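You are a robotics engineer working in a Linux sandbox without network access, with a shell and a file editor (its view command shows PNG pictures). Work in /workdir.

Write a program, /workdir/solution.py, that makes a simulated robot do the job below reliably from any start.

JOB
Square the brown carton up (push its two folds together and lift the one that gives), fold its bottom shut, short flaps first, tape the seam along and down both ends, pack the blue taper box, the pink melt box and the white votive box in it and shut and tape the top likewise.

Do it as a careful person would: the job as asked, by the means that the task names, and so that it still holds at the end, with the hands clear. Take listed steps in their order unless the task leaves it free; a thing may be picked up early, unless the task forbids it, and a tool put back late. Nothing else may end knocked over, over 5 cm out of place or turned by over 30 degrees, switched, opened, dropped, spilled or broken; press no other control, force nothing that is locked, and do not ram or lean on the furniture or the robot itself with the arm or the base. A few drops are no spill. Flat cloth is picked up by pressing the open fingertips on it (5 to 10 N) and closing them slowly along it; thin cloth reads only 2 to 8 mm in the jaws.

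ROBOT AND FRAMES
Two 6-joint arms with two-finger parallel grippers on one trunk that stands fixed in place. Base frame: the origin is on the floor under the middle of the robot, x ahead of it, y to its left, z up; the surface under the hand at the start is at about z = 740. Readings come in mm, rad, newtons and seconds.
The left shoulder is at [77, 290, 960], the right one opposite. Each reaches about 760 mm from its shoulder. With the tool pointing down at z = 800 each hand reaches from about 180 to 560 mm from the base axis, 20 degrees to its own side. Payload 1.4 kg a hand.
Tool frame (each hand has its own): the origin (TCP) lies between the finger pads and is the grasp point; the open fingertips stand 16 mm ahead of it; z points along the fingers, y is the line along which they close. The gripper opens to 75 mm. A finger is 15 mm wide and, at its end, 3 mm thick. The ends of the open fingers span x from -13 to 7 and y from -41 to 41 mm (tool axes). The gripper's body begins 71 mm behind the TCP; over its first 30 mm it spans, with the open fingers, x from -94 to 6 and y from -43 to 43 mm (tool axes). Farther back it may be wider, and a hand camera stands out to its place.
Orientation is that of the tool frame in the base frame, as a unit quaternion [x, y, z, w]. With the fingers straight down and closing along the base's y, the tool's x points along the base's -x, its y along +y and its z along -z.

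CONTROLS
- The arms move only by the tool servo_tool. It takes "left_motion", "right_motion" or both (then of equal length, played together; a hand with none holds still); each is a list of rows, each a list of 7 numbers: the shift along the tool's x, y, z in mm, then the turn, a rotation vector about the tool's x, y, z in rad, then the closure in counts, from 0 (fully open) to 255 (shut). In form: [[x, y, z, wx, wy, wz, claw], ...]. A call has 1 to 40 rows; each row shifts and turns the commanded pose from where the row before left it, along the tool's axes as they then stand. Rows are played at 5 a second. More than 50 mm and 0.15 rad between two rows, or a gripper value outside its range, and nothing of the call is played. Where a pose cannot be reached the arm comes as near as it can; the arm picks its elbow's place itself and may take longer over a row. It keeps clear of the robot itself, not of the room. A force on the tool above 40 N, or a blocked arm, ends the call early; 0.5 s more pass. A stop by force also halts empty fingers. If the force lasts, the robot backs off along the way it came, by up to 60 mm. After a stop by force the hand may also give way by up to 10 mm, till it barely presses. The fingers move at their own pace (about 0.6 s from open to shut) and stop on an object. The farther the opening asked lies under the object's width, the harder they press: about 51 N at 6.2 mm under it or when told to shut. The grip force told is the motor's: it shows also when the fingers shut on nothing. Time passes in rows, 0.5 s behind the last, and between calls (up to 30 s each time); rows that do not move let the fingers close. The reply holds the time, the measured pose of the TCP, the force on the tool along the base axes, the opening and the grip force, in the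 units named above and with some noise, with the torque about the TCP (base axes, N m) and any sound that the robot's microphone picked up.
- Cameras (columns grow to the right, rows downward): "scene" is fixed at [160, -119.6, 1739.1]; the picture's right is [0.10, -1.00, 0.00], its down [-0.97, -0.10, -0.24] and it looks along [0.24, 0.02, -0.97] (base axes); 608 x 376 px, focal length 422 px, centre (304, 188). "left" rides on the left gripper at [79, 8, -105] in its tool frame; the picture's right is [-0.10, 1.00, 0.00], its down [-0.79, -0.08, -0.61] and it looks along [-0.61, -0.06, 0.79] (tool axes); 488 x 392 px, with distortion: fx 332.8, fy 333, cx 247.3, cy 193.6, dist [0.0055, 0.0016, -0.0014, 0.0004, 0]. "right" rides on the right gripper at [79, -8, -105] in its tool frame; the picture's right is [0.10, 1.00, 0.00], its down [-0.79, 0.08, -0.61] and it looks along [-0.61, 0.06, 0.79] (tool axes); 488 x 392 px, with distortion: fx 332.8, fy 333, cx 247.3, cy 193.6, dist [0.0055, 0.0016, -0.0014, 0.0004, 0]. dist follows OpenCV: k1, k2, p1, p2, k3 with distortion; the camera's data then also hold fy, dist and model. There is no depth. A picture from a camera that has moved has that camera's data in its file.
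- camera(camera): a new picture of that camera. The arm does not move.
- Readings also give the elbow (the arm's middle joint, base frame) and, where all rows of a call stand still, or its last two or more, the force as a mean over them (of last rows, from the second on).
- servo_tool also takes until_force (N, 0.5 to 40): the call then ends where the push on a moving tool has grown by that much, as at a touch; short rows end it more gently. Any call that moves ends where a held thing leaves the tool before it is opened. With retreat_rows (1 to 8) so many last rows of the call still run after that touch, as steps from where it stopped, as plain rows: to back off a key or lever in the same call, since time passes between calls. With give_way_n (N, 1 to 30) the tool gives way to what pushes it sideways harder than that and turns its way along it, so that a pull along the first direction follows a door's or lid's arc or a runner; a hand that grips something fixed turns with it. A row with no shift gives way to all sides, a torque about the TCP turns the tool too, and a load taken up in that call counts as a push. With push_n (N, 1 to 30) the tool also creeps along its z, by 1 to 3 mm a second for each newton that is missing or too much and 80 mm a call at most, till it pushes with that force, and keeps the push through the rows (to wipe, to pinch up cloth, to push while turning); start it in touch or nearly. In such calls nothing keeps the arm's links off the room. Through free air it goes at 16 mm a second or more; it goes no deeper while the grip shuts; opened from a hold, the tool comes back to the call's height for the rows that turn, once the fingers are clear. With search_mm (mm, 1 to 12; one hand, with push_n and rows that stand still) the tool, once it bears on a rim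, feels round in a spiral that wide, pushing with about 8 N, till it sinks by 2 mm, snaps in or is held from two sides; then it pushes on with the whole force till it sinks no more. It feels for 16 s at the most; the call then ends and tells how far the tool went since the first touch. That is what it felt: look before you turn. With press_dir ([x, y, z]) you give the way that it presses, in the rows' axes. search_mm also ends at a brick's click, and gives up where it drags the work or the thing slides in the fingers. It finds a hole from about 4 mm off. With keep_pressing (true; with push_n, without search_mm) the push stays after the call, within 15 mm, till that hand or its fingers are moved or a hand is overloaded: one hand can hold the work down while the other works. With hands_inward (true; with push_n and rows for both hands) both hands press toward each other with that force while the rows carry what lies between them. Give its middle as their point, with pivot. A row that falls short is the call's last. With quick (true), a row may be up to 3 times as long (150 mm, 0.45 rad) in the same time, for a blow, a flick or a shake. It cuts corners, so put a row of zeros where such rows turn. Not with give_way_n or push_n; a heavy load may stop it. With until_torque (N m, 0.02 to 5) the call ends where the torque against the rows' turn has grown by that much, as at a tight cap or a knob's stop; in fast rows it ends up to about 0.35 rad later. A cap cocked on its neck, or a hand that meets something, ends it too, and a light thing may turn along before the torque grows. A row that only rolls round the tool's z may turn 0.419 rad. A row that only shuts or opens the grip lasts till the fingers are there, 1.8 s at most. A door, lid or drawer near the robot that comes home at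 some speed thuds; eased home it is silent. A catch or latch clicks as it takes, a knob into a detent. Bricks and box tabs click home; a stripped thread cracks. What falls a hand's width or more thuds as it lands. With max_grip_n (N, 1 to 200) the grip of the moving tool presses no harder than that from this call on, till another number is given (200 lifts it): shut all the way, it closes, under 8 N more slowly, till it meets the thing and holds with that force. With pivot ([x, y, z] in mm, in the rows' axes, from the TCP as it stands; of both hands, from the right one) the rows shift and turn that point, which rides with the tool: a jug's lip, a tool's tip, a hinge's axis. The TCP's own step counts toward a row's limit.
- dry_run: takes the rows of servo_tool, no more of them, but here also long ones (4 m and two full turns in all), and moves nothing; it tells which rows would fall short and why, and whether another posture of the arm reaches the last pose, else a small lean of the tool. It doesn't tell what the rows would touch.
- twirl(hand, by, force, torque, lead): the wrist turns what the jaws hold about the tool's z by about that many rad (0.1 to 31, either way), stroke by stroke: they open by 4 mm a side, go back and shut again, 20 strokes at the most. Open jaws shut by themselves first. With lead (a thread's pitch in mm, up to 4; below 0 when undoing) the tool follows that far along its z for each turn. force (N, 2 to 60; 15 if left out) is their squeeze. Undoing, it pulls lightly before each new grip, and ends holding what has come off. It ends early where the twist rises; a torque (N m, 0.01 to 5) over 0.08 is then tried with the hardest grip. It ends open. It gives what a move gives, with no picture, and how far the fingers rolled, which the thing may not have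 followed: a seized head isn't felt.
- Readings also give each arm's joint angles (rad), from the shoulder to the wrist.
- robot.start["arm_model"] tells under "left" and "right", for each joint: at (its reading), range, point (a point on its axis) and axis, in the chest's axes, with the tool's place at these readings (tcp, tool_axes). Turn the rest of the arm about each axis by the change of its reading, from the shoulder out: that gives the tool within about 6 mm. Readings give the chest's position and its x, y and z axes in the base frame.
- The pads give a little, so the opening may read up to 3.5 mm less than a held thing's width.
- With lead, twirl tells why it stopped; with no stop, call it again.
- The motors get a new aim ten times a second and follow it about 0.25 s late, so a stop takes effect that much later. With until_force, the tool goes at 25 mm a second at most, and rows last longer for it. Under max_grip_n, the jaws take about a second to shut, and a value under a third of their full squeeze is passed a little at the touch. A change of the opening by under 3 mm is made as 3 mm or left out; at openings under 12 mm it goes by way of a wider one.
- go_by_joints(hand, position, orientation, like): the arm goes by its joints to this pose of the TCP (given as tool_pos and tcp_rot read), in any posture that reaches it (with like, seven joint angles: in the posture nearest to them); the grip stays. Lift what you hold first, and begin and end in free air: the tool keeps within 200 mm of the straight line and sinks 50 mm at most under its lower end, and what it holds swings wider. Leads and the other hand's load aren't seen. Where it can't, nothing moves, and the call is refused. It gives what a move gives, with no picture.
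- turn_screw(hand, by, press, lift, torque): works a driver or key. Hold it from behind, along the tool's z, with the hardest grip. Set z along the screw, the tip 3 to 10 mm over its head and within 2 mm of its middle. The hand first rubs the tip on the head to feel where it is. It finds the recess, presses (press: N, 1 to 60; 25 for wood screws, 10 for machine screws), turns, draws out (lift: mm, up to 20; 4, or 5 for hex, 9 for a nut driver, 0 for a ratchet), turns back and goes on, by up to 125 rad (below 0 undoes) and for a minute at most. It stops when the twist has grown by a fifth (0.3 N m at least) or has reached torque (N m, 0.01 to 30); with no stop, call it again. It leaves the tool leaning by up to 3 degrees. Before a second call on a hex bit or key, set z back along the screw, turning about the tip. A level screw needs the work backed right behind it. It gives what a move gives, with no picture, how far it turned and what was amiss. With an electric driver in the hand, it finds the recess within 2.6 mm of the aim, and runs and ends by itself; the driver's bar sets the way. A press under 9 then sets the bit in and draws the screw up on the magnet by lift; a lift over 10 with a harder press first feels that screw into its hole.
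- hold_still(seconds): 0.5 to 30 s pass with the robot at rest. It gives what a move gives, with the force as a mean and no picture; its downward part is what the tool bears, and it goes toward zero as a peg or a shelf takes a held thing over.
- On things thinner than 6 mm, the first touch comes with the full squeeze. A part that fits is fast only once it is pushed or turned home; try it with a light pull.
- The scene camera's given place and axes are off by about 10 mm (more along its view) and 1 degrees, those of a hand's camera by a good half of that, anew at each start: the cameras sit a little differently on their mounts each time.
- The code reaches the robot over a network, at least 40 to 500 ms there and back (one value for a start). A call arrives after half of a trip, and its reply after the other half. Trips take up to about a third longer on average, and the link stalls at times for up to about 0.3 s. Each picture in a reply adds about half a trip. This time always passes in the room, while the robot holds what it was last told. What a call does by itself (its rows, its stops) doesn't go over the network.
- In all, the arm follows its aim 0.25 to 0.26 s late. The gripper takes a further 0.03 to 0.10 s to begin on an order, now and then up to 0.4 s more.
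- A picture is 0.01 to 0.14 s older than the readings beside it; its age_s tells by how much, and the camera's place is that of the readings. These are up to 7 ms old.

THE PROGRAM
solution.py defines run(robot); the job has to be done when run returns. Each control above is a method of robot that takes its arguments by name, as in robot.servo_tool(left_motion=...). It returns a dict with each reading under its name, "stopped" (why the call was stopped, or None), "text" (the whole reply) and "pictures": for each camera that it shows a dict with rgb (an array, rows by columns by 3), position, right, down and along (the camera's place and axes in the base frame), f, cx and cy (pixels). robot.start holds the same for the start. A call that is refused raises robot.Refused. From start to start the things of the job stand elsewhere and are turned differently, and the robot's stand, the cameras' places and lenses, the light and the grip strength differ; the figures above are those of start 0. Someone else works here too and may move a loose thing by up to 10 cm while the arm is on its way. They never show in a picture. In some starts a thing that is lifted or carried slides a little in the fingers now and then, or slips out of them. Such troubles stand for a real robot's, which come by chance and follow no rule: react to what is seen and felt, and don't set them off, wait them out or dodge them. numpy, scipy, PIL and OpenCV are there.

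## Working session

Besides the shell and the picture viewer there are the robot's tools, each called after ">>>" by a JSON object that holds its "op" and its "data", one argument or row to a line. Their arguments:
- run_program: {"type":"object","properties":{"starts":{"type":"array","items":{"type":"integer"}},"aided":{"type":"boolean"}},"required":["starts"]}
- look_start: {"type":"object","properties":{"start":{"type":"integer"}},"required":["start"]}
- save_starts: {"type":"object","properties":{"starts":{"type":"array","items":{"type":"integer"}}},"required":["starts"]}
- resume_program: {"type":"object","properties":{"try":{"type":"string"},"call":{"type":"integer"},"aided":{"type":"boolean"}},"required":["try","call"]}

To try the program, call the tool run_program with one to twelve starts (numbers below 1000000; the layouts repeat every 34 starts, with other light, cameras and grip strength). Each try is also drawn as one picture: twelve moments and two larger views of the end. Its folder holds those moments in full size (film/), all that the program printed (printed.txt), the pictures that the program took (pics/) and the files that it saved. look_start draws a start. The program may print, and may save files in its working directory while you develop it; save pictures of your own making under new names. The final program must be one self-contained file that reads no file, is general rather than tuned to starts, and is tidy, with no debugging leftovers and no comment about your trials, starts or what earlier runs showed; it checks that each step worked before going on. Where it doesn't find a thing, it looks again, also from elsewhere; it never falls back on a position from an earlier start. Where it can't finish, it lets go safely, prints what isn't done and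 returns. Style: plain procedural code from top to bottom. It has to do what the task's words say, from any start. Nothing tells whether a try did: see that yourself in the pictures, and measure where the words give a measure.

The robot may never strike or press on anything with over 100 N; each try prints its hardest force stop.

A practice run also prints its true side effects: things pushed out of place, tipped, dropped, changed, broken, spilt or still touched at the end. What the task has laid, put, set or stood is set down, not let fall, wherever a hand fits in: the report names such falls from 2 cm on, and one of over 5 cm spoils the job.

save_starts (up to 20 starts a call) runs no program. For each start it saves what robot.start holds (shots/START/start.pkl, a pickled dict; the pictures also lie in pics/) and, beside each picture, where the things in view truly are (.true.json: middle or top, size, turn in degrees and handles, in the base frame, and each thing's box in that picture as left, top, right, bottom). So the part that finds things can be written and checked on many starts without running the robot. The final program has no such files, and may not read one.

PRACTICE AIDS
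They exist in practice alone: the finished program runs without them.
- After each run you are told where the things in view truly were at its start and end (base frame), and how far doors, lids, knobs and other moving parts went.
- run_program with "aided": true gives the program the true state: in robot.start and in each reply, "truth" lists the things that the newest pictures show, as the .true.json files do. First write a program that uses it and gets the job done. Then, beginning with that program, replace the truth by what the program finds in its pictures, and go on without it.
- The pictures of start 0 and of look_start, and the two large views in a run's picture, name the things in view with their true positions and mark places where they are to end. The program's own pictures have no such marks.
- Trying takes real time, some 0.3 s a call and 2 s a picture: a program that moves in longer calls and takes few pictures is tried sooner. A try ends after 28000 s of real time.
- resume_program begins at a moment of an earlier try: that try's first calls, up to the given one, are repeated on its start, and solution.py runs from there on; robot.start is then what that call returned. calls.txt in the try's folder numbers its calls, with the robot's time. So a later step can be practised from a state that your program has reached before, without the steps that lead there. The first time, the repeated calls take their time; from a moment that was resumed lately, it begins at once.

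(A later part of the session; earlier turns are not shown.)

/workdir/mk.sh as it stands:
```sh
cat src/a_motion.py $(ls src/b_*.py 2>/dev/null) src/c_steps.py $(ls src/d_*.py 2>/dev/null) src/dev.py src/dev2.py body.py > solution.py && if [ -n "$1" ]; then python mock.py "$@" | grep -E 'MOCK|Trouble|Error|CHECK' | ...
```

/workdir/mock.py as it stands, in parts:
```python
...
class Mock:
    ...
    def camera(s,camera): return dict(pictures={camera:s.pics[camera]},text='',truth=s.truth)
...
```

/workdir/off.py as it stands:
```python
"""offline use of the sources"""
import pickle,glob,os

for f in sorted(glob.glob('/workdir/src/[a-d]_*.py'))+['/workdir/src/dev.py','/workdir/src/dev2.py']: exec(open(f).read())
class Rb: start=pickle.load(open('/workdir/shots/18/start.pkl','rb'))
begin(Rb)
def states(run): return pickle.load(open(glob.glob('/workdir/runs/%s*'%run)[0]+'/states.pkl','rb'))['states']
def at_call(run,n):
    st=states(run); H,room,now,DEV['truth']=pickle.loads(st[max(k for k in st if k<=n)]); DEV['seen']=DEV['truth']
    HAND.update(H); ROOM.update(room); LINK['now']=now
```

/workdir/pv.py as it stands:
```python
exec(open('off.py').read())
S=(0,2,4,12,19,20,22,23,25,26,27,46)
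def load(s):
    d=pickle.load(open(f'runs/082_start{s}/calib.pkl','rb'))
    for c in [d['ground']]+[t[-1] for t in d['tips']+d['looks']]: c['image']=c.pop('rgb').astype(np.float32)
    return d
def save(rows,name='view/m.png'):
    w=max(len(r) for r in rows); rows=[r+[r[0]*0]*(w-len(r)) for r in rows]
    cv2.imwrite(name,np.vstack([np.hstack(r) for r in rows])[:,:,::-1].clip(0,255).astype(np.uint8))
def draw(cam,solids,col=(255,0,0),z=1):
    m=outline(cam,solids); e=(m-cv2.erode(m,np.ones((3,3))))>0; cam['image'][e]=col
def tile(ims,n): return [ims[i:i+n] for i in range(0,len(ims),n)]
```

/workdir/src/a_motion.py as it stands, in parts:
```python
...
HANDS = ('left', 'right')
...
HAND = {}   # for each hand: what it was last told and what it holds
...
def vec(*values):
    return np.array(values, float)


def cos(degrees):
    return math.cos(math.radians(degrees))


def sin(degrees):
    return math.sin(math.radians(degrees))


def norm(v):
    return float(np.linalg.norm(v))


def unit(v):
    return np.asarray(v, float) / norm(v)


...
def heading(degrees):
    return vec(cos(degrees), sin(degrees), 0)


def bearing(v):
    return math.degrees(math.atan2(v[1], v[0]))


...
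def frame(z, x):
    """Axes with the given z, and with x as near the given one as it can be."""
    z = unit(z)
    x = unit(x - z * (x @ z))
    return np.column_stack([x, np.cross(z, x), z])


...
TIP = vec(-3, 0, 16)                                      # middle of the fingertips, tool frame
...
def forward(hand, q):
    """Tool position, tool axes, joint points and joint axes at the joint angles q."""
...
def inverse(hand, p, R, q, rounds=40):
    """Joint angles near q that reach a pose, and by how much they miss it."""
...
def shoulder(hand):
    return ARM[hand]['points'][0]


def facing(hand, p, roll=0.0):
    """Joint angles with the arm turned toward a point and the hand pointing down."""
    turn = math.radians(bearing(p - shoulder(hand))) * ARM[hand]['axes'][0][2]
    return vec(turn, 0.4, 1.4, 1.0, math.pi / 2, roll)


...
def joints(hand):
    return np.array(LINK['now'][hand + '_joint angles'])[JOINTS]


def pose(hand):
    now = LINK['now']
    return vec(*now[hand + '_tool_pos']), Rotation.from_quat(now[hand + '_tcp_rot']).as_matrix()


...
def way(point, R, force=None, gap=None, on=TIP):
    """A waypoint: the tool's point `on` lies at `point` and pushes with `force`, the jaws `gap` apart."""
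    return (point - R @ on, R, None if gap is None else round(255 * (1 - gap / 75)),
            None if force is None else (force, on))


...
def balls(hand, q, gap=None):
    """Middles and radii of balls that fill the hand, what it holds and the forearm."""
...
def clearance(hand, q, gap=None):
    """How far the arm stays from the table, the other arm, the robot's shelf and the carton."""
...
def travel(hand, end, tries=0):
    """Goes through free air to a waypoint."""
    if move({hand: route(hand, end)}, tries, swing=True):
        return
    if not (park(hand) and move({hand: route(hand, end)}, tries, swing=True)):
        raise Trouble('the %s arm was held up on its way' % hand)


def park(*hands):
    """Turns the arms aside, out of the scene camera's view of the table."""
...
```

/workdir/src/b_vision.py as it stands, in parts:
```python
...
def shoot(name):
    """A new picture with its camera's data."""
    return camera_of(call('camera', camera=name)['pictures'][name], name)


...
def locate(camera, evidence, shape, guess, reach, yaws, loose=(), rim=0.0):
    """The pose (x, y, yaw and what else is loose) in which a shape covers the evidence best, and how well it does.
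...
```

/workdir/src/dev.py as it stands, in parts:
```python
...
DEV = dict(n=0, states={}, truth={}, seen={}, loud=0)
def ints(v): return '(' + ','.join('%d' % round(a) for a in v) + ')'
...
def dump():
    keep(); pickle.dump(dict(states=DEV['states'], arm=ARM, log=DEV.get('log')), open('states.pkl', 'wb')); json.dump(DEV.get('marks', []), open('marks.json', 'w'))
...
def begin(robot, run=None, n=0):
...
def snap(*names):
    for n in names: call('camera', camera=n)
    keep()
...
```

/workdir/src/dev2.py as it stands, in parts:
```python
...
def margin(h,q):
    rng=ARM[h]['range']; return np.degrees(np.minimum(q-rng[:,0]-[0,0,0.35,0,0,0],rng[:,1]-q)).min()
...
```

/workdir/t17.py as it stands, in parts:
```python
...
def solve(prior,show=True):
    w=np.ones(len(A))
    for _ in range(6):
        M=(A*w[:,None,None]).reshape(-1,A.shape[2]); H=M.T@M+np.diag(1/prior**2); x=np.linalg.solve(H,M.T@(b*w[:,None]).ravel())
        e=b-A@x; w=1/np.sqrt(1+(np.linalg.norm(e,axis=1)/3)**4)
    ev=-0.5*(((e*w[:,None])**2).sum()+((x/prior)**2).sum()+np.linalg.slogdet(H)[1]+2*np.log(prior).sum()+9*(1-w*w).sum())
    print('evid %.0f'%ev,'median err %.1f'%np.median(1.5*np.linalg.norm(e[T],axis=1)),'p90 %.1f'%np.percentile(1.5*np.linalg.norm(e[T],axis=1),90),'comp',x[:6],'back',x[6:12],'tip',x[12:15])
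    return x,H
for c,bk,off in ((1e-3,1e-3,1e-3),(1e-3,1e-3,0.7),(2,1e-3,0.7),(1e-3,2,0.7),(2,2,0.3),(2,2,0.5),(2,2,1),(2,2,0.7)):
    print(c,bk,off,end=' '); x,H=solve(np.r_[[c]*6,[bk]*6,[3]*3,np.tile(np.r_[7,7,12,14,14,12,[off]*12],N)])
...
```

View /workdir/view/m.png

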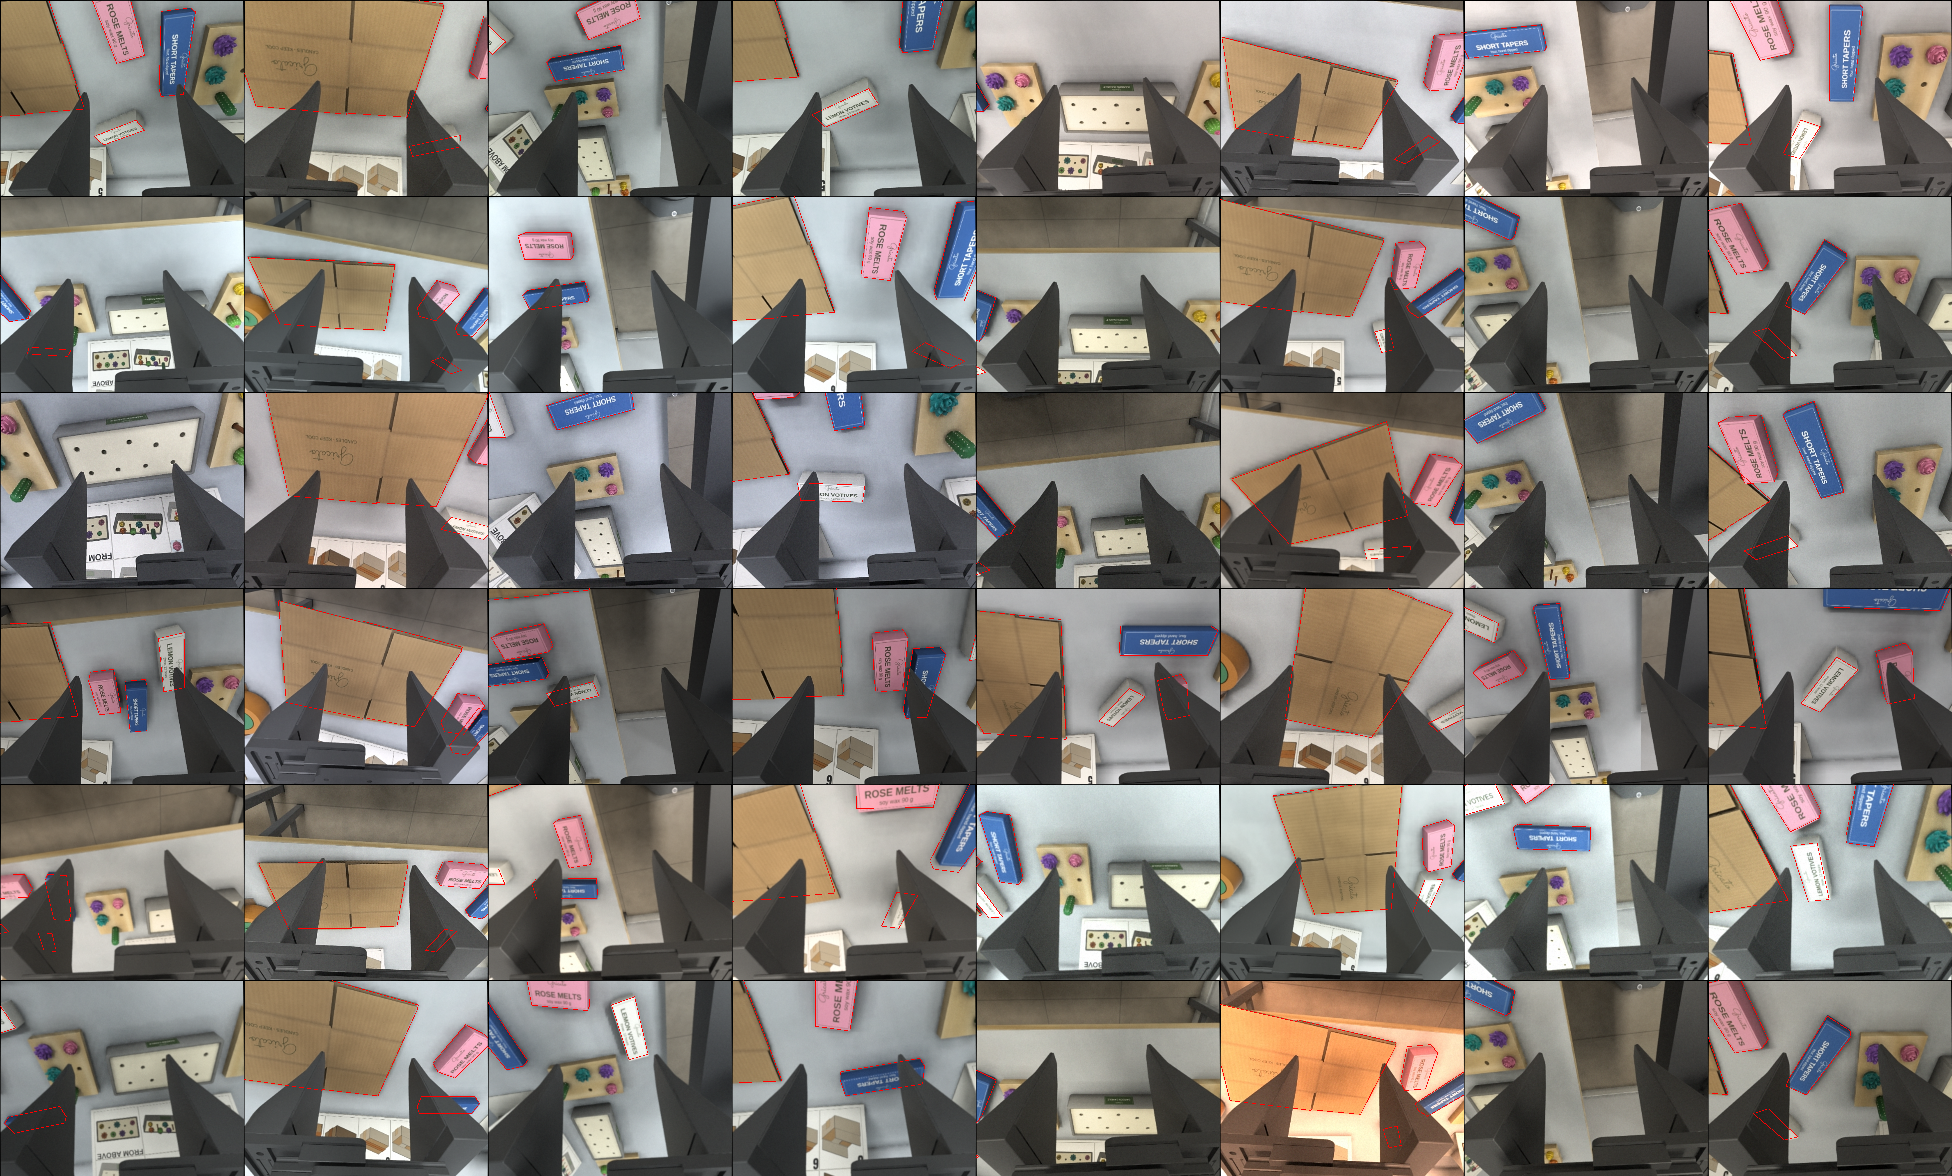

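```bash
cd /workdir && python - <<'EOF'
s=open('t17.py').read()
a=s.index("for c,bk,off in")
s=s[:a]+'''
for off in ([.7]*6,[.5,.5,.5,2,2,2],[1,1,1.5,2.5,2.5,2.5],[1,.5,1,1.5,1.5,1.5],[.5,.3,.3,.5,.5,.5],[.6,.01,.01,.01,.01,.01],[.6,.5,.5,.01,.01,.01]):
  for c,bk in ((1e-3,1e-3),(1,1)):
    print(c,off,end=' '); x,H=solve(np.r_[[c]*6,[bk]*6,[3]*3,np.tile(np.r_[7,7,12,14,14,12,off,off],N)])
x,H=solve(np.r_[[1e-3]*12,[3]*3,np.tile(np.r_[7,7,12,14,14,12,[1,1,1.5,2.5,2.5,2.5]*2],N)])
for s,v in zip(TC,x[NG:].reshape(N,18)[:,6:]): print(s,v)
'''
open('t17b.py','w').write(s)
EOF
python t17b.py | tail -27 | cut -c1-200
python - <<'EOF'
exec(open('/workdir/pv.py').read())
ims=[]
for s in range(50):
    st=pickle.load(open(f'shots/{s}/start.pkl','rb'))
    for h in ('left','right','scene'):
        im=np.asarray(st['pictures'][h]['rgb']); ims.append(cv2.resize(im,(100,80),interpolation=cv2.INTER_AREA))
d=load(46); ims.append(cv2.resize(d['looks'][2][-1]['image'],(100,80)))
save(tile(ims,15))
EOF
```

```text
 [ 0.    7.04  2.12  1.48 -0.09 -0.06]] 0.6532126630473637
0.001 [0.7, 0.7, 0.7, 0.7, 0.7, 0.7] evid -592 median err 2.1 p90 8.7 comp [0. 0. 0. 0. 0. 0.] back [0. 0. 0. 0. 0. 0.] tip [ 2.12 -0.69 -2.84]
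1 [0.7, 0.7, 0.7, 0.7, 0.7, 0.7] evid -599 median err 1.8 p90 8.4 comp [0.   0.09 0.01 0.27 0.14 0.11] back [ 0.   -1.07  0.17  0.05 -0.    1.62] tip [ 2.23 -0.61 -2.49]
0.001 [0.5, 0.5, 0.5, 2, 2, 2] evid -588 median err 1.8 p90 9.0 comp [0. 0. 0. 0. 0. 0.] back [0. 0. 0. 0. 0. 0.] tip [ 2.08 -0.8  -3.01]
1 [0.5, 0.5, 0.5, 2, 2, 2] evid -593 median err 1.6 p90 8.5 comp [0.   0.08 0.02 0.32 0.45 0.12] back [ 0.   -1.04  0.27 -0.1  -0.02  1.78] tip [ 2.32 -0.65 -2.28]
0.001 [1, 1, 1.5, 2.5, 2.5, 2.5] evid -611 median err 1.6 p90 7.0 comp [0. 0. 0. 0. 0. 0.] back [0. 0. 0. 0. 0. 0.] tip [ 2.15 -0.74 -2.8 ]
1 [1, 1, 1.5, 2.5, 2.5, 2.5] evid -615 median err 1.5 p90 7.1 comp [0.   0.07 0.02 0.45 0.58 0.13] back [ 0.   -0.83  0.26 -0.23  0.02  1.93] tip [ 2.5  -0.64 -1.8 ]
0.001 [1, 0.5, 1, 1.5, 1.5, 1.5] evid -594 median err 1.8 p90 8.8 comp [0. 0. 0. 0. 0. 0.] back [0. 0. 0. 0. 0. 0.] tip [ 2.14 -0.73 -2.87]
1 [1, 0.5, 1, 1.5, 1.5, 1.5] evid -596 median err 1.5 p90 8.4 comp [0.   0.08 0.02 0.41 0.41 0.12] back [ 0.   -1.01  0.22 -0.11  0.04  1.84] tip [ 2.4  -0.59 -2.  ]
0.001 [0.5, 0.3, 0.3, 0.5, 0.5, 0.5] evid -590 median err 2.2 p90 8.4 comp [ 0.  0.  0.  0. -0.  0.] back [ 0.  0.  0.  0. -0.  0.] tip [ 2.18 -0.59 -2.96]
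1 [0.5, 0.3, 0.3, 0.5, 0.5, 0.5] evid -597 median err 2.0 p90 8.0 comp [0.   0.09 0.01 0.25 0.18 0.11] back [ 0.   -1.16  0.14  0.09 -0.07  1.56] tip [ 2.18 -0.49 -2.68]
0.001 [0.6, 0.01, 0.01, 0.01, 0.01, 0.01] evid -613 median err 2.8 p90 7.6 comp [ 0.  0.  0.  0. -0.  0.] back [ 0.  0.  0.  0. -0.  0.] tip [ 2.41 -0.56 -3.27]
1 [0.6, 0.01, 0.01, 0.01, 0.01, 0.01] evid -607 median err 2.5 p90 8.2 comp [ 0.    0.1   0.    0.09 -0.03  0.11] back [ 0.   -1.31  0.31 -0.06 -0.13  1.62] tip [ 2.12 -0.36 -3.  ]
0.001 [0.6, 0.5, 0.5, 0.01, 0.01, 0.01] evid -599 median err 2.4 p90 8.2 comp [0. 0. 0. 0. 0. 0.] back [0. 0. 0. 0. 0. 0.] tip [ 2.18 -0.52 -2.78]
1 [0.6, 0.5, 0.5, 0.01, 0.01, 0.01] evid -605 median err 2.2 p90 7.7 comp [0.   0.1  0.01 0.28 0.15 0.1 ] back [ 0.   -1.17  0.07  0.13 -0.08  1.42] tip [ 2.12 -0.47 -2.69]
evid -611 median err 1.6 p90 7.0 comp [0. 0. 0. 0. 0. 0.] back [0. 0. 0. 0. 0. 0.] tip [ 2.15 -0.74 -2.8 ]
0 [ 0.26 -0.2   0.46 -0.17  0.02  1.11 -0.73  0.18 -0.37  1.4  -0.73 -0.53]
2 [-1.09  1.05 -0.59  0.37  0.58 -0.76 -1.55  0.55  0.31 -0.18 -2.75 -2.43]
4 [ 0.54 -0.17  1.05  0.52 -1.69 -0.84  0.58 -0.41  0.03  0.39  0.82 -0.95]
12 [-0.41 -0.23 -0.28  2.12 -0.31 -0.49 -0.34 -0.02  1.3  -0.67 -0.17 -1.38]
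19 [ 0.74  0.27  0.9  -2.46  0.34 -3.35 -0.4  -0.36 -0.15  1.3  -0.93  1.26]
20 [ 0.3  -0.09 -0.48  0.85  2.04 -0.71 -1.8   0.45  0.42 -0.33 -4.67 -1.2 ]
22 [ 1.05  0.02  1.06 -2.56  0.23 -2.19 -0.25  0.72  0.58 -0.73  1.72 -3.52]
23 [ 0.29  0.12  0.48 -0.45  0.38 -1.01  0.04  0.34 -0.05  0.11  0.77  2.5 ]
25 [ 0.02 -0.83 -0.13  0.55 -1.4  -2.34 -0.23  0.1  -0.32  0.75 -0.58  1.74]
26 [-0.88  0.57 -0.38  0.5  -1.24  0.82  0.34  0.3  -0.22 -0.17  2.14  0.36]
46 [ 0.02 -0.75 -0.25  1.13 -1.39  3.58 -0.29  0.44  0.21 -1.8  -3.8  -2.47]
```

View /workdir/view/m.png

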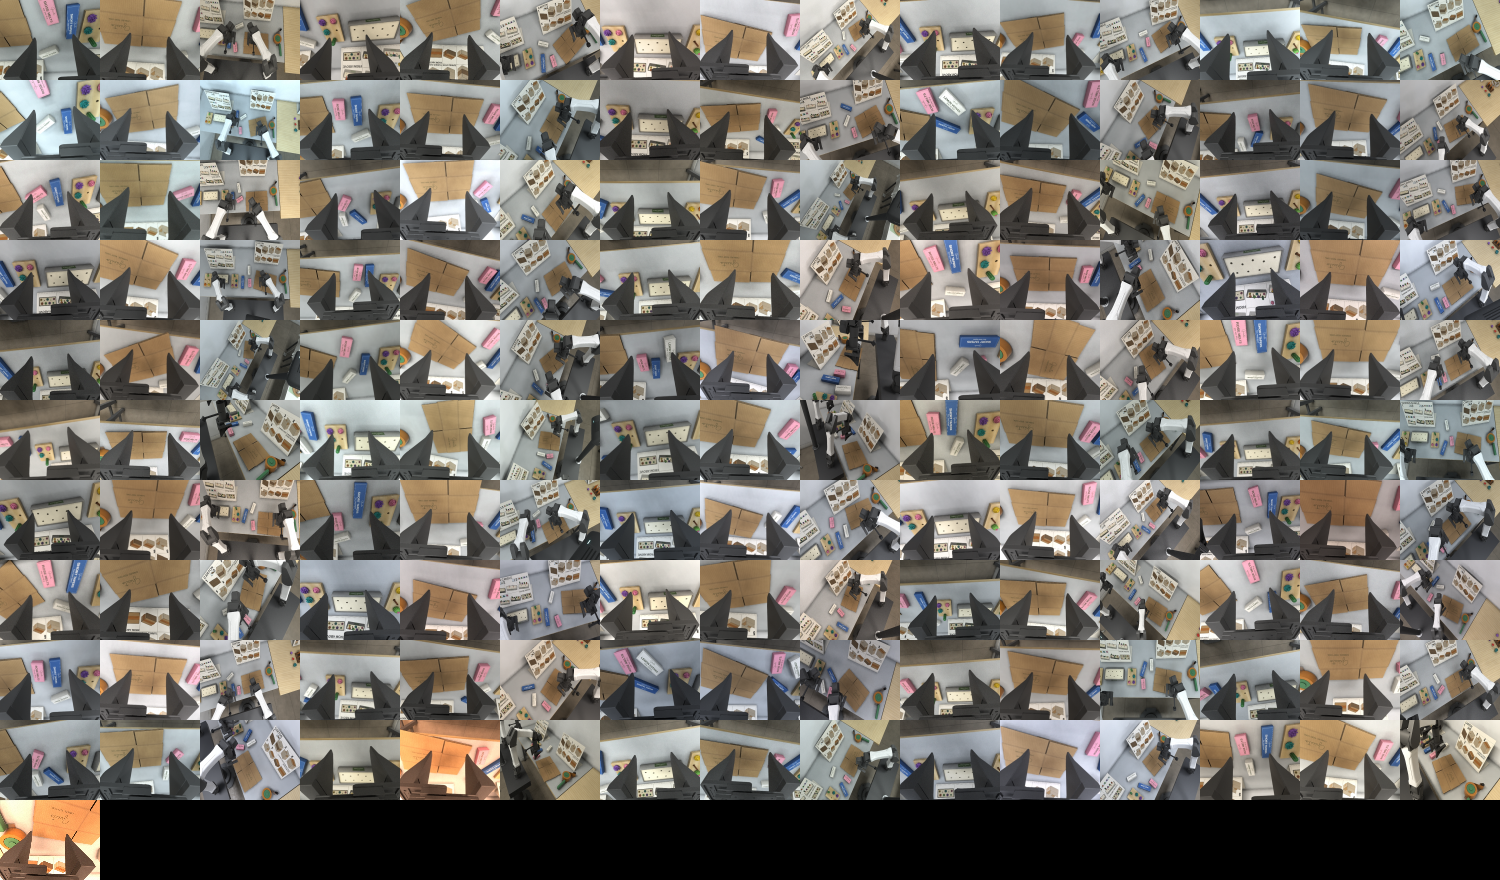

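```bash
cd /workdir
cat > src/b_vision2.py <<'EOF'


# ---------------------------------------------------------------- calibration

def sight(camera, point, middles, radii):
    """By how much the line of sight to a point passes some balls."""
    ray = unit(point - camera['place'])
    return (np.linalg.norm(np.cross(middles - point, ray), axis=1) - radii).min()


def tips_in_view(camera, hand, q):
    """Whether a camera sees the shut fingertips from the side and clear of the arm."""
    p, R = forward(hand, q)[:2]
    point = p + R @ TIP
    middles, radii = balls(hand, q, 0)
    far = np.linalg.norm(middles - point, axis=1) > 50
    return abs(R[:, 2] @ unit(point - camera['place'])) < cos(45) and sight(camera, point, middles[far], radii[far]) > 22
EOF
cat > body.py <<'EOF'
def body(robot):
    begin(robot); park(); camera = shoot('scene'); out = dict(ground=camera, looks=[]); snap('scene')
    target = vec(*[t for k, t in DEV['truth'].items() if k == 'brown carton inside'][0]['centre']); rng = np.random.default_rng(1)
    for hand in HANDS:
        n = 0; tries = 0
        while n < 11 and tries < 3000:
            tries += 1
            az = bearing(target - shoulder(hand)) + rng.uniform(-110, 110); tilt = rng.uniform(0, 75) if n > 1 else 5
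            R = frame(heading(az) * sin(tilt) - Z * cos(tilt), heading(rng.uniform(0, 360)))
            look = R @ unit(vec(-0.61, 0, 0.79) + 0.12 * vec(0.79, 0, 0.61))
            if look[2] > -0.62: continue
            p = target - look * rng.uniform(300, 400) - R @ vec(79, 0, -105)
            q, miss = inverse(hand, p, R, facing(hand, p), 25)
            if miss > 1 or margin(hand, q) < 8 or clearance(hand, q, 0) < 70 or p[0] > 520 or p[0] < 230: continue
            travel(hand, way(p + R @ TIP, R, gap=0)); n += 1
            out['looks'].append((hand, joints(hand), pose(hand), shoot(hand), shoot('scene') if tips_in_view(camera, hand, q) else None, HAND[hand]['trail']))
        park(hand)
    snap('scene'); out['truth'] = dict(DEV['truth'])
    for c in [camera] + [c for t in out['looks'] for c in t[3:5] if c]: c['image'] = c['image'].astype(np.uint8)
    pickle.dump(out, open('calib.pkl', 'wb'))
EOF
sed -i 's/^LENGTH, WIDTH, DEPTH, FLAP, BOARD = .*$//; s/^SIZES = .*$//' src/c_steps.py; ls src; sh mk.sh 20
```

```text
a_motion.py
b_vision.py
b_vision2.py
c_steps.py
dev.py
dev2.py
body:1284 <- run:1213 KeyError('centre')
MOCK END, time 4
```

```bash
cd /workdir && sed -i "s/target = vec(\*\[t for k, t in DEV\['truth'\].items() if k == 'brown carton inside'\]\[0\]\['centre'\]);/target = vec(*locate(camera, likeness(tints(camera), [TINTS['card']], [TINTS[k] for k in ('table', 'dark', 'wood', 'orange', 'pink')]), lying_shape, (480, -100, -90, 2), 300, range(-90, 90, 6), (2,), 0.5)[0][:2], 750); print(target);/" body.py && time sh mk.sh 20
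```

```text
MOCK END, time 45
real	0m24.316s
user	0m24.417s
sys	0m0.124s
```

>>> {"op": "run_program", "data": {
  "starts": [2,4,20,28],
  "aided": true
}}

```text
start 2: the program ran to its end; ended at 71 s after 27 calls; force stops 0; side effects: none; picture: runs/083_start2/film.png
truly, at the start (base frame, mm): blue taper box middle [456.0, 144.0, 753.0], turned 178.0 degrees; brown carton inside top [507.0, -171.0, 818.0], turned -100.0 degrees; pink melt box middle [389.0, 23.0, 757.0], turned -169.0 degrees; white votive box middle [641.0, 47.0, 760.0], turned -28.0 degrees; brown carton front bottom flap middle [463.0, -164.0, 742.0], turned to 0.0 degrees (shut 90.0, open 0.0); brown carton left bottom flap middle [472.0, -135.0, 748.0], turned to 0.0 degrees (shut 90.0, open 0.0); brown carton back bottom flap middle [438.0, -311.0, 751.0], turned to 0.0 degrees (shut 90.0, open 0.0); concrete candle trough middle [528.0, 490.0, 763.0], turned -90.0 degrees; pink wax bloom middle [448.0, 294.0, 766.0], turned 95.0 degrees; brown carton left wall middle [556.0, -149.0, 748.0], turned to 2.0 degrees (shut 90.0, open 0.0); yellow wax bloom middle [448.0, 686.0, 766.0], turned -53.0 degrees; brown carton back wall middle [526.0, -326.0, 751.0], turned to 178.0 degrees (shut 90.0, open 0.0); purple wax rosette middle [448.0, 236.0, 766.0], turned 132.0 degrees; wooden tube wick middle [508.0, 686.0, 771.0], turned -90.0 degrees; plant board middle [508.0, 265.0, 750.0], turned -90.0 degrees; teal wax rosette middle [508.0, 236.0, 766.0], turned -154.0 degrees
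truly, at the end (base frame, mm): blue taper box middle [456.0, 144.0, 753.0], turned 178.0 degrees; brown carton inside top [507.0, -171.0, 818.0], turned -100.0 degrees; pink melt box middle [389.0, 23.0, 757.0], turned -169.0 degrees; white votive box middle [641.0, 47.0, 760.0], turned -28.0 degrees; yellow wax bloom middle [448.0, 686.0, 766.0], turned -53.0 degrees; orange wax rosette middle [448.0, 744.0, 766.0], turned -90.0 degrees; wooden tube wick middle [508.0, 686.0, 771.0], turned -90.0 degrees
truly, parts that move: brown carton front bottom flap turns from 90 (shut) to 0 (open) degrees: 0 at the start, 0 to 0 on the way, 0 at the end; brown carton left bottom flap turns from 90 (shut) to 0 (open) degrees: 0 at the start, 0 to 0 on the way, 0 at the end; brown carton back bottom flap turns from 90 (shut) to 0 (open) degrees: 0 at the start, 0 to 0 on the way, 0 at the end; brown carton left wall turns from 90 (shut) to 0 (open) degrees: 2 at the start, 2 to 2 on the way, 2 at the end; brown carton back wall turns from 90 (shut) to 0 (open) degrees: 178 at the start, 178 to 178 on the way, 178 at the end; brown carton left top flap turns from 90 (shut) to 0 (open) degrees: 0 at the start, 0 to 0 on the way, 0 at the end; brown carton front top flap turns from 90 (shut) to 0 (open) degrees: 0 at the start, 0 to 0 on the way, 0 at the end; brown carton back top flap turns from 90 (shut) to 0 (open) degrees: 0 at the start, 0 to 0 on the way, 0 at the end
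[ 531.  -258.5  750. ]

start 4: the program ran to its end; ended at 67 s after 27 calls; force stops 0; side effects: none; picture: runs/083_start4/film.png
truly, at the start (base frame, mm): brown carton middle [513.0, -79.0, 742.0], turned -83.0 degrees; blue taper box middle [479.0, 277.0, 753.0], turned -178.0 degrees; brown carton inside top [468.0, -84.0, 818.0], turned -83.0 degrees; pink melt box middle [455.0, 144.0, 757.0], turned -8.0 degrees; white votive box middle [728.0, 294.0, 760.0], turned 58.0 degrees; pink wax bloom middle [498.0, 444.0, 766.0], turned 95.0 degrees; brown carton left bottom flap middle [425.0, -59.0, 748.0], turned to 0.0 degrees (shut 90.0, open 0.0); brown carton front bottom flap middle [424.0, -89.0, 742.0], turned to 0.0 degrees (shut 90.0, open 0.0); purple wax rosette middle [498.0, 386.0, 766.0], turned 132.0 degrees; concrete candle trough middle [578.0, 640.0, 763.0], turned -90.0 degrees; brown carton back bottom flap middle [442.0, -238.0, 751.0], turned to 0.0 degrees (shut 90.0, open 0.0); brown carton left wall middle [509.0, -49.0, 748.0], turned to 2.0 degrees (shut 90.0, open 0.0); plant board middle [558.0, 415.0, 750.0], turned -90.0 degrees; teal wax rosette middle [558.0, 386.0, 766.0], turned -154.0 degrees; brown carton right bottom flap middle [449.0, -267.0, 744.0], turned to -0.0 degrees (shut 90.0, open 0.0); tall wax cactus middle [618.0, 415.0, 782.0], turned -117.0 degrees
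truly, at the end (base frame, mm): blue taper box middle [479.0, 277.0, 753.0], turned -178.0 degrees; brown carton inside top [468.0, -84.0, 818.0], turned -83.0 degrees; pink melt box middle [455.0, 144.0, 757.0], turned -8.0 degrees; white votive box middle [728.0, 294.0, 760.0], turned 58.0 degrees
truly, parts that move: brown carton left bottom flap turns from 90 (shut) to 0 (open) degrees: 0 at the start, 0 to 0 on the way, 0 at the end; brown carton front bottom flap turns from 90 (shut) to 0 (open) degrees: 0 at the start, 0 to 0 on the way, 0 at the end; brown carton back bottom flap turns from 90 (shut) to 0 (open) degrees: 0 at the start, 0 to 0 on the way, 0 at the end; brown carton left wall turns from 90 (shut) to 0 (open) degrees: 2 at the start, 2 to 2 on the way, 2 at the end; brown carton right bottom flap turns from 90 (shut) to 0 (open) degrees: -0 at the start, -0 to -0 on the way, -0 at the end; brown carton back wall turns from 90 (shut) to 0 (open) degrees: 178 at the start, 178 to 178 on the way, 178 at the end; brown carton back top flap turns from 90 (shut) to 0 (open) degrees: 0 at the start, 0 to 0 on the way, 0 at the end; brown carton front top flap turns from 90 (shut) to 0 (open) degrees: 0 at the start, 0 to 0 on the way, 0 at the end
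[ 524.  -148.5  750. ]

start 20: the program ran to its end; ended at 72 s after 27 calls; force stops 0; side effects: none; picture: runs/083_start20/film.png
truly, at the start (base frame, mm): brown carton middle [491.0, -165.0, 742.0], turned -63.0 degrees; blue taper box middle [461.0, 105.0, 753.0], turned 11.0 degrees; brown carton inside top [451.0, -185.0, 818.0], turned -63.0 degrees; pink melt box middle [436.0, -2.0, 757.0], turned 177.0 degrees; white votive box middle [672.0, -43.0, 760.0], turned -72.0 degrees; brown carton left bottom flap middle [402.0, -176.0, 748.0], turned to 0.0 degrees (shut 90.0, open 0.0); brown carton front bottom flap middle [412.0, -205.0, 742.0], turned to 0.0 degrees (shut 90.0, open 0.0); brown carton left wall middle [478.0, -138.0, 748.0], turned to 2.0 degrees (shut 90.0, open 0.0); brown carton back bottom flap middle [479.0, -339.0, 751.0], turned to 0.0 degrees (shut 90.0, open 0.0); brown carton back wall middle [558.0, -299.0, 751.0], turned to 178.0 degrees (shut 90.0, open 0.0); brown carton left top flap middle [553.0, -100.0, 748.0], turned to 0.0 degrees (shut 90.0, open 0.0); pink wax bloom middle [498.0, 294.0, 766.0], turned 95.0 degrees; brown carton front top flap middle [570.0, -125.0, 742.0], turned to 0.0 degrees (shut 90.0, open 0.0); purple wax rosette middle [498.0, 236.0, 766.0], turned 132.0 degrees; brown carton back top flap middle [638.0, -259.0, 751.0], turned to 0.0 degrees (shut 90.0, open 0.0); concrete candle trough middle [578.0, 490.0, 763.0], turned -90.0 degrees
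truly, at the end (base frame, mm): blue taper box middle [461.0, 105.0, 753.0], turned 11.0 degrees; brown carton inside top [451.0, -185.0, 818.0], turned -63.0 degrees; pink melt box middle [436.0, -2.0, 757.0], turned 177.0 degrees; white votive box middle [672.0, -43.0, 760.0], turned -72.0 degrees; yellow wax bloom middle [498.0, 686.0, 766.0], turned -53.0 degrees
truly, parts that move: brown carton left bottom flap turns from 90 (shut) to 0 (open) degrees: 0 at the start, 0 to 0 on the way, 0 at the end; brown carton front bottom flap turns from 90 (shut) to 0 (open) degrees: 0 at the start, 0 to 0 on the way, 0 at the end; brown carton left wall turns from 90 (shut) to 0 (open) degrees: 2 at the start, 2 to 2 on the way, 2 at the end; brown carton back bottom flap turns from 90 (shut) to 0 (open) degrees: 0 at the start, 0 to 0 on the way, 0 at the end; brown carton back wall turns from 90 (shut) to 0 (open) degrees: 178 at the start, 178 to 178 on the way, 178 at the end; brown carton left top flap turns from 90 (shut) to 0 (open) degrees: 0 at the start, 0 to 0 on the way, 0 at the end; brown carton front top flap turns from 90 (shut) to 0 (open) degrees: 0 at the start, 0 to 0 on the way, 0 at the end; brown carton back top flap turns from 90 (shut) to 0 (open) degrees: 0 at the start, 0 to 0 on the way, 0 at the end
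[ 533.5 -225.   750. ]

start 28: the program ran to its end; ended at 72 s after 28 calls; force stops 0; side effects: none; picture: runs/083_start28/film.png
truly, at the start (base frame, mm): brown carton middle [408.0, -63.0, 742.0], turned -90.0 degrees; blue taper box middle [382.0, 196.0, 753.0], turned -5.0 degrees; brown carton inside top [363.0, -63.0, 818.0], turned -90.0 degrees; pink melt box middle [396.0, 113.0, 757.0], turned -6.0 degrees; white votive box middle [555.0, 207.0, 760.0], turned 157.0 degrees; brown carton front bottom flap middle [319.0, -64.0, 742.0], turned to 0.0 degrees (shut 90.0, open 0.0); brown carton left bottom flap middle [322.0, -33.0, 748.0], turned to 0.0 degrees (shut 90.0, open 0.0); brown carton left wall middle [407.0, -33.0, 748.0], turned to 2.0 degrees (shut 90.0, open 0.0); brown carton back bottom flap middle [319.0, -213.0, 751.0], turned to 0.0 degrees (shut 90.0, open 0.0); purple wax rosette middle [398.0, 336.0, 766.0], turned 132.0 degrees; brown carton back wall middle [408.0, -213.0, 751.0], turned to 178.0 degrees (shut 90.0, open 0.0); teal wax rosette middle [458.0, 336.0, 766.0], turned -154.0 degrees; pink wax bloom middle [398.0, 394.0, 766.0], turned 95.0 degrees; brown carton left top flap middle [492.0, -33.0, 748.0], turned to 0.0 degrees (shut 90.0, open 0.0); brown carton front top flap middle [496.0, -63.0, 742.0], turned to 0.0 degrees (shut 90.0, open 0.0); plant board middle [458.0, 365.0, 750.0], turned -90.0 degrees
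truly, at the end (base frame, mm): brown carton middle [408.0, -63.0, 742.0], turned -90.0 degrees; blue taper box middle [382.0, 196.0, 753.0], turned -5.0 degrees; brown carton inside top [363.0, -63.0, 818.0], turned -90.0 degrees; pink melt box middle [396.0, 113.0, 757.0], turned -6.0 degrees; white votive box middle [555.0, 207.0, 760.0], turned 157.0 degrees; pink wax bloom middle [398.0, 394.0, 766.0], turned 95.0 degrees; concrete candle trough middle [478.0, 590.0, 763.0], turned -90.0 degrees; purple wax rosette middle [398.0, 336.0, 766.0], turned 132.0 degrees; green tape gun middle [462.0, -443.0, 769.0], turned 6.0 degrees
truly, parts that move: brown carton front bottom flap turns from 90 (shut) to 0 (open) degrees: 0 at the start, 0 to 0 on the way, 0 at the end; brown carton left bottom flap turns from 90 (shut) to 0 (open) degrees: 0 at the start, 0 to 0 on the way, 0 at the end; brown carton left wall turns from 90 (shut) to 0 (open) degrees: 2 at the start, 2 to 2 on the way, 2 at the end; brown carton back bottom flap turns from 90 (shut) to 0 (open) degrees: 0 at the start, 0 to 0 on the way, 0 at the end; brown carton back wall turns from 90 (shut) to 0 (open) degrees: 178 at the start, 178 to 178 on the way, 178 at the end; brown carton left top flap turns from 90 (shut) to 0 (open) degrees: 0 at the start, 0 to 0 on the way, 0 at the end; brown carton front top flap turns from 90 (shut) to 0 (open) degrees: 0 at the start, 0 to 0 on the way, 0 at the end; brown carton back top flap turns from 90 (shut) to 0 (open) degrees: 0 at the start, 0 to 0 on the way, 0 at the end
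[ 411.5 -149.   750. ]
```

```bash
cd /workdir && python - <<'EOF'
s=open('body.py').read()
a=s.index("        n = 0; tries = 0"); b=s.index("            out['looks'].append")
s=s[:a]+'''        found = []
        for _ in range(60000):
            q = vec(facing(hand, target)[0] + rng.uniform(-0.8, 0.8), rng.uniform(-0.3, 1.6), rng.uniform(0.6, 2.2), rng.uniform(-1.35, 1.35), rng.uniform(0.5, 2.64), rng.uniform(-1.9, 1.9))
            p, R = forward(hand, q)[:2]
            if not (230 < p[0] < 540 and 840 < p[2] < 1080): continue
            ray = target - p - R @ vec(79, 0, -105)
            if unit(ray) @ R @ unit(vec(-0.61, 0, 0.79) + 0.15 * vec(0.79, 0, 0.61)) > cos(17) and unit(ray)[2] < -0.55 and 260 < norm(ray) < 480 and margin(hand, q) > 8 and clearance(hand, q, 0) > 60: found.append(q)
            if len(found) > 60: break
        chosen = found[:1]
        while len(chosen) < 11: chosen.append(max(found, key=lambda q: min(norm((q - c) * (2, 1, 1, 1, 1.5, 0.6)) for c in chosen)))
        print(len(found), [ints(np.degrees(q)) for q in chosen] if os.environ.get('MOCK') else '')
        for q in sorted(chosen, key=lambda q: q[5]):
            p, R = forward(hand, q)[:2]; travel(hand, way(p + R @ TIP, R, gap=0))
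'''+s[b:]
open('body.py','w').write(s)
EOF
sh mk.sh; time python mock.py 20 | cut -c1-400
```

```text
[ 535. -224.  750.]
61 ['(24,44,65,57,56,37)', '(66,22,107,1,146,-108)', '(29,38,120,-45,39,100)', '(68,53,37,75,121,-38)', '(42,18,101,15,91,-68)', '(65,50,45,47,97,91)', '(52,18,98,16,87,65)', '(41,41,43,72,86,-39)', '(54,38,72,44,118,-78)', '(59,34,105,-17,112,-83)', '(73,48,75,39,146,-104)']
61 ['(46,15,121,44,150,4)', '(-16,50,72,68,33,90)', '(-9,0,105,50,94,-91)', '(27,24,61,72,98,87)', '(3,-3,124,30,66,52)', '(41,49,67,73,150,-107)', '(32,-4,114,45,113,-109)', '(-11,38,58,76,66,-30)', '(15,32,63,77,102,-105)', '(-25,9,115,40,35,34)', '(27,16,92,76,120,-8)']
MOCK END, time 89
real	0m12.223s
user	0m12.260s
sys	0m0.199s
```

>>> {"op": "run_program", "data": {
  "starts": [2,4,20],
  "aided": true
}}

```text
start 2: the program ran to its end; ended at 100 s after 53 calls; force stops 0; side effects: none; picture: runs/084_start2/film.png
truly, at the start (base frame, mm): blue taper box middle [456.0, 144.0, 753.0], turned 178.0 degrees; brown carton inside top [507.0, -171.0, 818.0], turned -100.0 degrees; pink melt box middle [389.0, 23.0, 757.0], turned -169.0 degrees; white votive box middle [641.0, 47.0, 760.0], turned -28.0 degrees; brown carton front bottom flap middle [463.0, -164.0, 742.0], turned to 0.0 degrees (shut 90.0, open 0.0); brown carton left bottom flap middle [472.0, -135.0, 748.0], turned to 0.0 degrees (shut 90.0, open 0.0); brown carton back bottom flap middle [438.0, -311.0, 751.0], turned to 0.0 degrees (shut 90.0, open 0.0); concrete candle trough middle [528.0, 490.0, 763.0], turned -90.0 degrees; pink wax bloom middle [448.0, 294.0, 766.0], turned 95.0 degrees; brown carton left wall middle [556.0, -149.0, 748.0], turned to 2.0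 degrees (shut 90.0, open 0.0); yellow wax bloom middle [448.0, 686.0, 766.0], turned -53.0 degrees; brown carton back wall middle [526.0, -326.0, 751.0], turned to 178.0 degrees (shut 90.0, open 0.0); purple wax rosette middle [448.0, 236.0, 766.0], turned 132.0 degrees; wooden tube wick middle [508.0, 686.0, 771.0], turned -90.0 degrees; plant board middle [508.0, 265.0, 750.0], turned -90.0 degrees; teal wax rosette middle [508.0, 236.0, 766.0], turned -154.0 degrees
truly, at the end (base frame, mm): brown carton middle [551.0, -178.0, 742.0], turned -100.0 degrees; blue taper box middle [456.0, 144.0, 753.0], turned 178.0 degrees; brown carton inside top [507.0, -171.0, 818.0], turned -100.0 degrees; pink melt box middle [389.0, 23.0, 757.0], turned -169.0 degrees; white votive box middle [641.0, 47.0, 760.0], turned -28.0 degrees; yellow wax bloom middle [448.0, 686.0, 766.0], turned -53.0 degrees; orange wax rosette middle [448.0, 744.0, 766.0], turned -90.0 degrees; green tape gun middle [512.0, -543.0, 769.0], turned 6.0 degrees; wooden tube wick middle [508.0, 686.0, 771.0], turned -90.0 degrees
truly, parts that move: brown carton front bottom flap turns from 90 (shut) to 0 (open) degrees: 0 at the start, 0 to 0 on the way, 0 at the end; brown carton left bottom flap turns from 90 (shut) to 0 (open) degrees: 0 at the start, 0 to 0 on the way, 0 at the end; brown carton back bottom flap turns from 90 (shut) to 0 (open) degrees: 0 at the start, 0 to 0 on the way, 0 at the end; brown carton left wall turns from 90 (shut) to 0 (open) degrees: 2 at the start, 2 to 2 on the way, 2 at the end; brown carton back wall turns from 90 (shut) to 0 (open) degrees: 178 at the start, 178 to 178 on the way, 178 at the end; brown carton left top flap turns from 90 (shut) to 0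 (open) degrees: 0 at the start, 0 to 0 on the way, 0 at the end; brown carton front top flap turns from 90 (shut) to 0 (open) degrees: 0 at the start, 0 to 0 on the way, 0 at the end; brown carton back top flap turns from 90 (shut) to 0 (open) degrees: 0 at the start, 0 to 0 on the way, 0 at the end
[ 531.  -258.5  750. ]
61 
61

start 4: the program ran to its end; ended at 111 s after 57 calls; force stops 0; side effects: none; picture: runs/084_start4/film.png
truly, at the start (base frame, mm): brown carton middle [513.0, -79.0, 742.0], turned -83.0 degrees; blue taper box middle [479.0, 277.0, 753.0], turned -178.0 degrees; brown carton inside top [468.0, -84.0, 818.0], turned -83.0 degrees; pink melt box middle [455.0, 144.0, 757.0], turned -8.0 degrees; white votive box middle [728.0, 294.0, 760.0], turned 58.0 degrees; pink wax bloom middle [498.0, 444.0, 766.0], turned 95.0 degrees; brown carton left bottom flap middle [425.0, -59.0, 748.0], turned to 0.0 degrees (shut 90.0, open 0.0); brown carton front bottom flap middle [424.0, -89.0, 742.0], turned to 0.0 degrees (shut 90.0, open 0.0); purple wax rosette middle [498.0, 386.0, 766.0], turned 132.0 degrees; concrete candle trough middle [578.0, 640.0, 763.0], turned -90.0 degrees; brown carton back bottom flap middle [442.0, -238.0, 751.0], turned to 0.0 degrees (shut 90.0, open 0.0); brown carton left wall middle [509.0, -49.0, 748.0], turned to 2.0 degrees (shut 90.0, open 0.0); plant board middle [558.0, 415.0, 750.0], turned -90.0 degrees; teal wax rosette middle [558.0, 386.0, 766.0], turned -154.0 degrees; brown carton right bottom flap middle [449.0, -267.0, 744.0], turned to -0.0 degrees (shut 90.0, open 0.0); tall wax cactus middle [618.0, 415.0, 782.0], turned -117.0 degrees
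truly, at the end (base frame, mm): brown carton middle [513.0, -79.0, 742.0], turned -83.0 degrees; blue taper box middle [479.0, 277.0, 753.0], turned -178.0 degrees; brown carton inside top [468.0, -84.0, 818.0], turned -83.0 degrees; pink melt box middle [455.0, 144.0, 757.0], turned -8.0 degrees; white votive box middle [728.0, 294.0, 760.0], turned 58.0 degrees
truly, parts that move: brown carton left bottom flap turns from 90 (shut) to 0 (open) degrees: 0 at the start, 0 to 0 on the way, 0 at the end; brown carton front bottom flap turns from 90 (shut) to 0 (open) degrees: 0 at the start, 0 to 0 on the way, 0 at the end; brown carton back bottom flap turns from 90 (shut) to 0 (open) degrees: 0 at the start, 0 to 0 on the way, 0 at the end; brown carton left wall turns from 90 (shut) to 0 (open) degrees: 2 at the start, 2 to 2 on the way, 2 at the end; brown carton right bottom flap turns from 90 (shut) to 0 (open) degrees: -0 at the start, -0 to -0 on the way, -0 at the end; brown carton left top flap turns from 90 (shut) to 0 (open) degrees: 0 at the start, 0 to 0 on the way, 0 at the end; brown carton front top flap turns from 90 (shut) to 0 (open) degrees: 0 at the start, 0 to 0 on the way, 0 at the end; brown carton back wall turns from 90 (shut) to 0 (open) degrees: 178 at the start, 178 to 178 on the way, 178 at the end
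[ 524.  -148.5  750. ]
61 
61

start 20: the program ran to its end; ended at 109 s after 57 calls; force stops 0; side effects: none; picture: runs/084_start20/film.png
truly, at the start (base frame, mm): brown carton middle [491.0, -165.0, 742.0], turned -63.0 degrees; blue taper box middle [461.0, 105.0, 753.0], turned 11.0 degrees; brown carton inside top [451.0, -185.0, 818.0], turned -63.0 degrees; pink melt box middle [436.0, -2.0, 757.0], turned 177.0 degrees; white votive box middle [672.0, -43.0, 760.0], turned -72.0 degrees; brown carton left bottom flap middle [402.0, -176.0, 748.0], turned to 0.0 degrees (shut 90.0, open 0.0); brown carton front bottom flap middle [412.0, -205.0, 742.0], turned to 0.0 degrees (shut 90.0, open 0.0); brown carton left wall middle [478.0, -138.0, 748.0], turned to 2.0 degrees (shut 90.0, open 0.0); brown carton back bottom flap middle [479.0, -339.0, 751.0], turned to 0.0 degrees (shut 90.0, open 0.0); brown carton back wall middle [558.0, -299.0, 751.0], turned to 178.0 degrees (shut 90.0, open 0.0); brown carton left top flap middle [553.0, -100.0, 748.0], turned to 0.0 degrees (shut 90.0, open 0.0); pink wax bloom middle [498.0, 294.0, 766.0], turned 95.0 degrees; brown carton front top flap middle [570.0, -125.0, 742.0], turned to 0.0 degrees (shut 90.0, open 0.0); purple wax rosette middle [498.0, 236.0, 766.0], turned 132.0 degrees; brown carton back top flap middle [638.0, -259.0, 751.0], turned to 0.0 degrees (shut 90.0, open 0.0); concrete candle trough middle [578.0, 490.0, 763.0], turned -90.0 degrees
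truly, at the end (base frame, mm): brown carton middle [491.0, -165.0, 742.0], turned -63.0 degrees; blue taper box middle [461.0, 105.0, 753.0], turned 11.0 degrees; brown carton inside top [451.0, -185.0, 818.0], turned -63.0 degrees; pink melt box middle [436.0, -2.0, 757.0], turned 177.0 degrees; white votive box middle [672.0, -43.0, 760.0], turned -72.0 degrees; yellow wax bloom middle [498.0, 686.0, 766.0], turned -53.0 degrees
truly, parts that move: brown carton left bottom flap turns from 90 (shut) to 0 (open) degrees: 0 at the start, 0 to 0 on the way, 0 at the end; brown carton front bottom flap turns from 90 (shut) to 0 (open) degrees: 0 at the start, 0 to 0 on the way, 0 at the end; brown carton left wall turns from 90 (shut) to 0 (open) degrees: 2 at the start, 2 to 2 on the way, 2 at the end; brown carton back bottom flap turns from 90 (shut) to 0 (open) degrees: 0 at the start, 0 to 0 on the way, 0 at the end; brown carton back wall turns from 90 (shut) to 0 (open) degrees: 178 at the start, 178 to 178 on the way, 178 at the end; brown carton left top flap turns from 90 (shut) to 0 (open) degrees: 0 at the start, 0 to 0 on the way, 0 at the end; brown carton front top flap turns from 90 (shut) to 0 (open) degrees: 0 at the start, 0 to 0 on the way, 0 at the end; brown carton back top flap turns from 90 (shut) to 0 (open) degrees: 0 at the start, 0 to 0 on the way, 0 at the end
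[ 533.5 -225.   750. ]
61 
61
```

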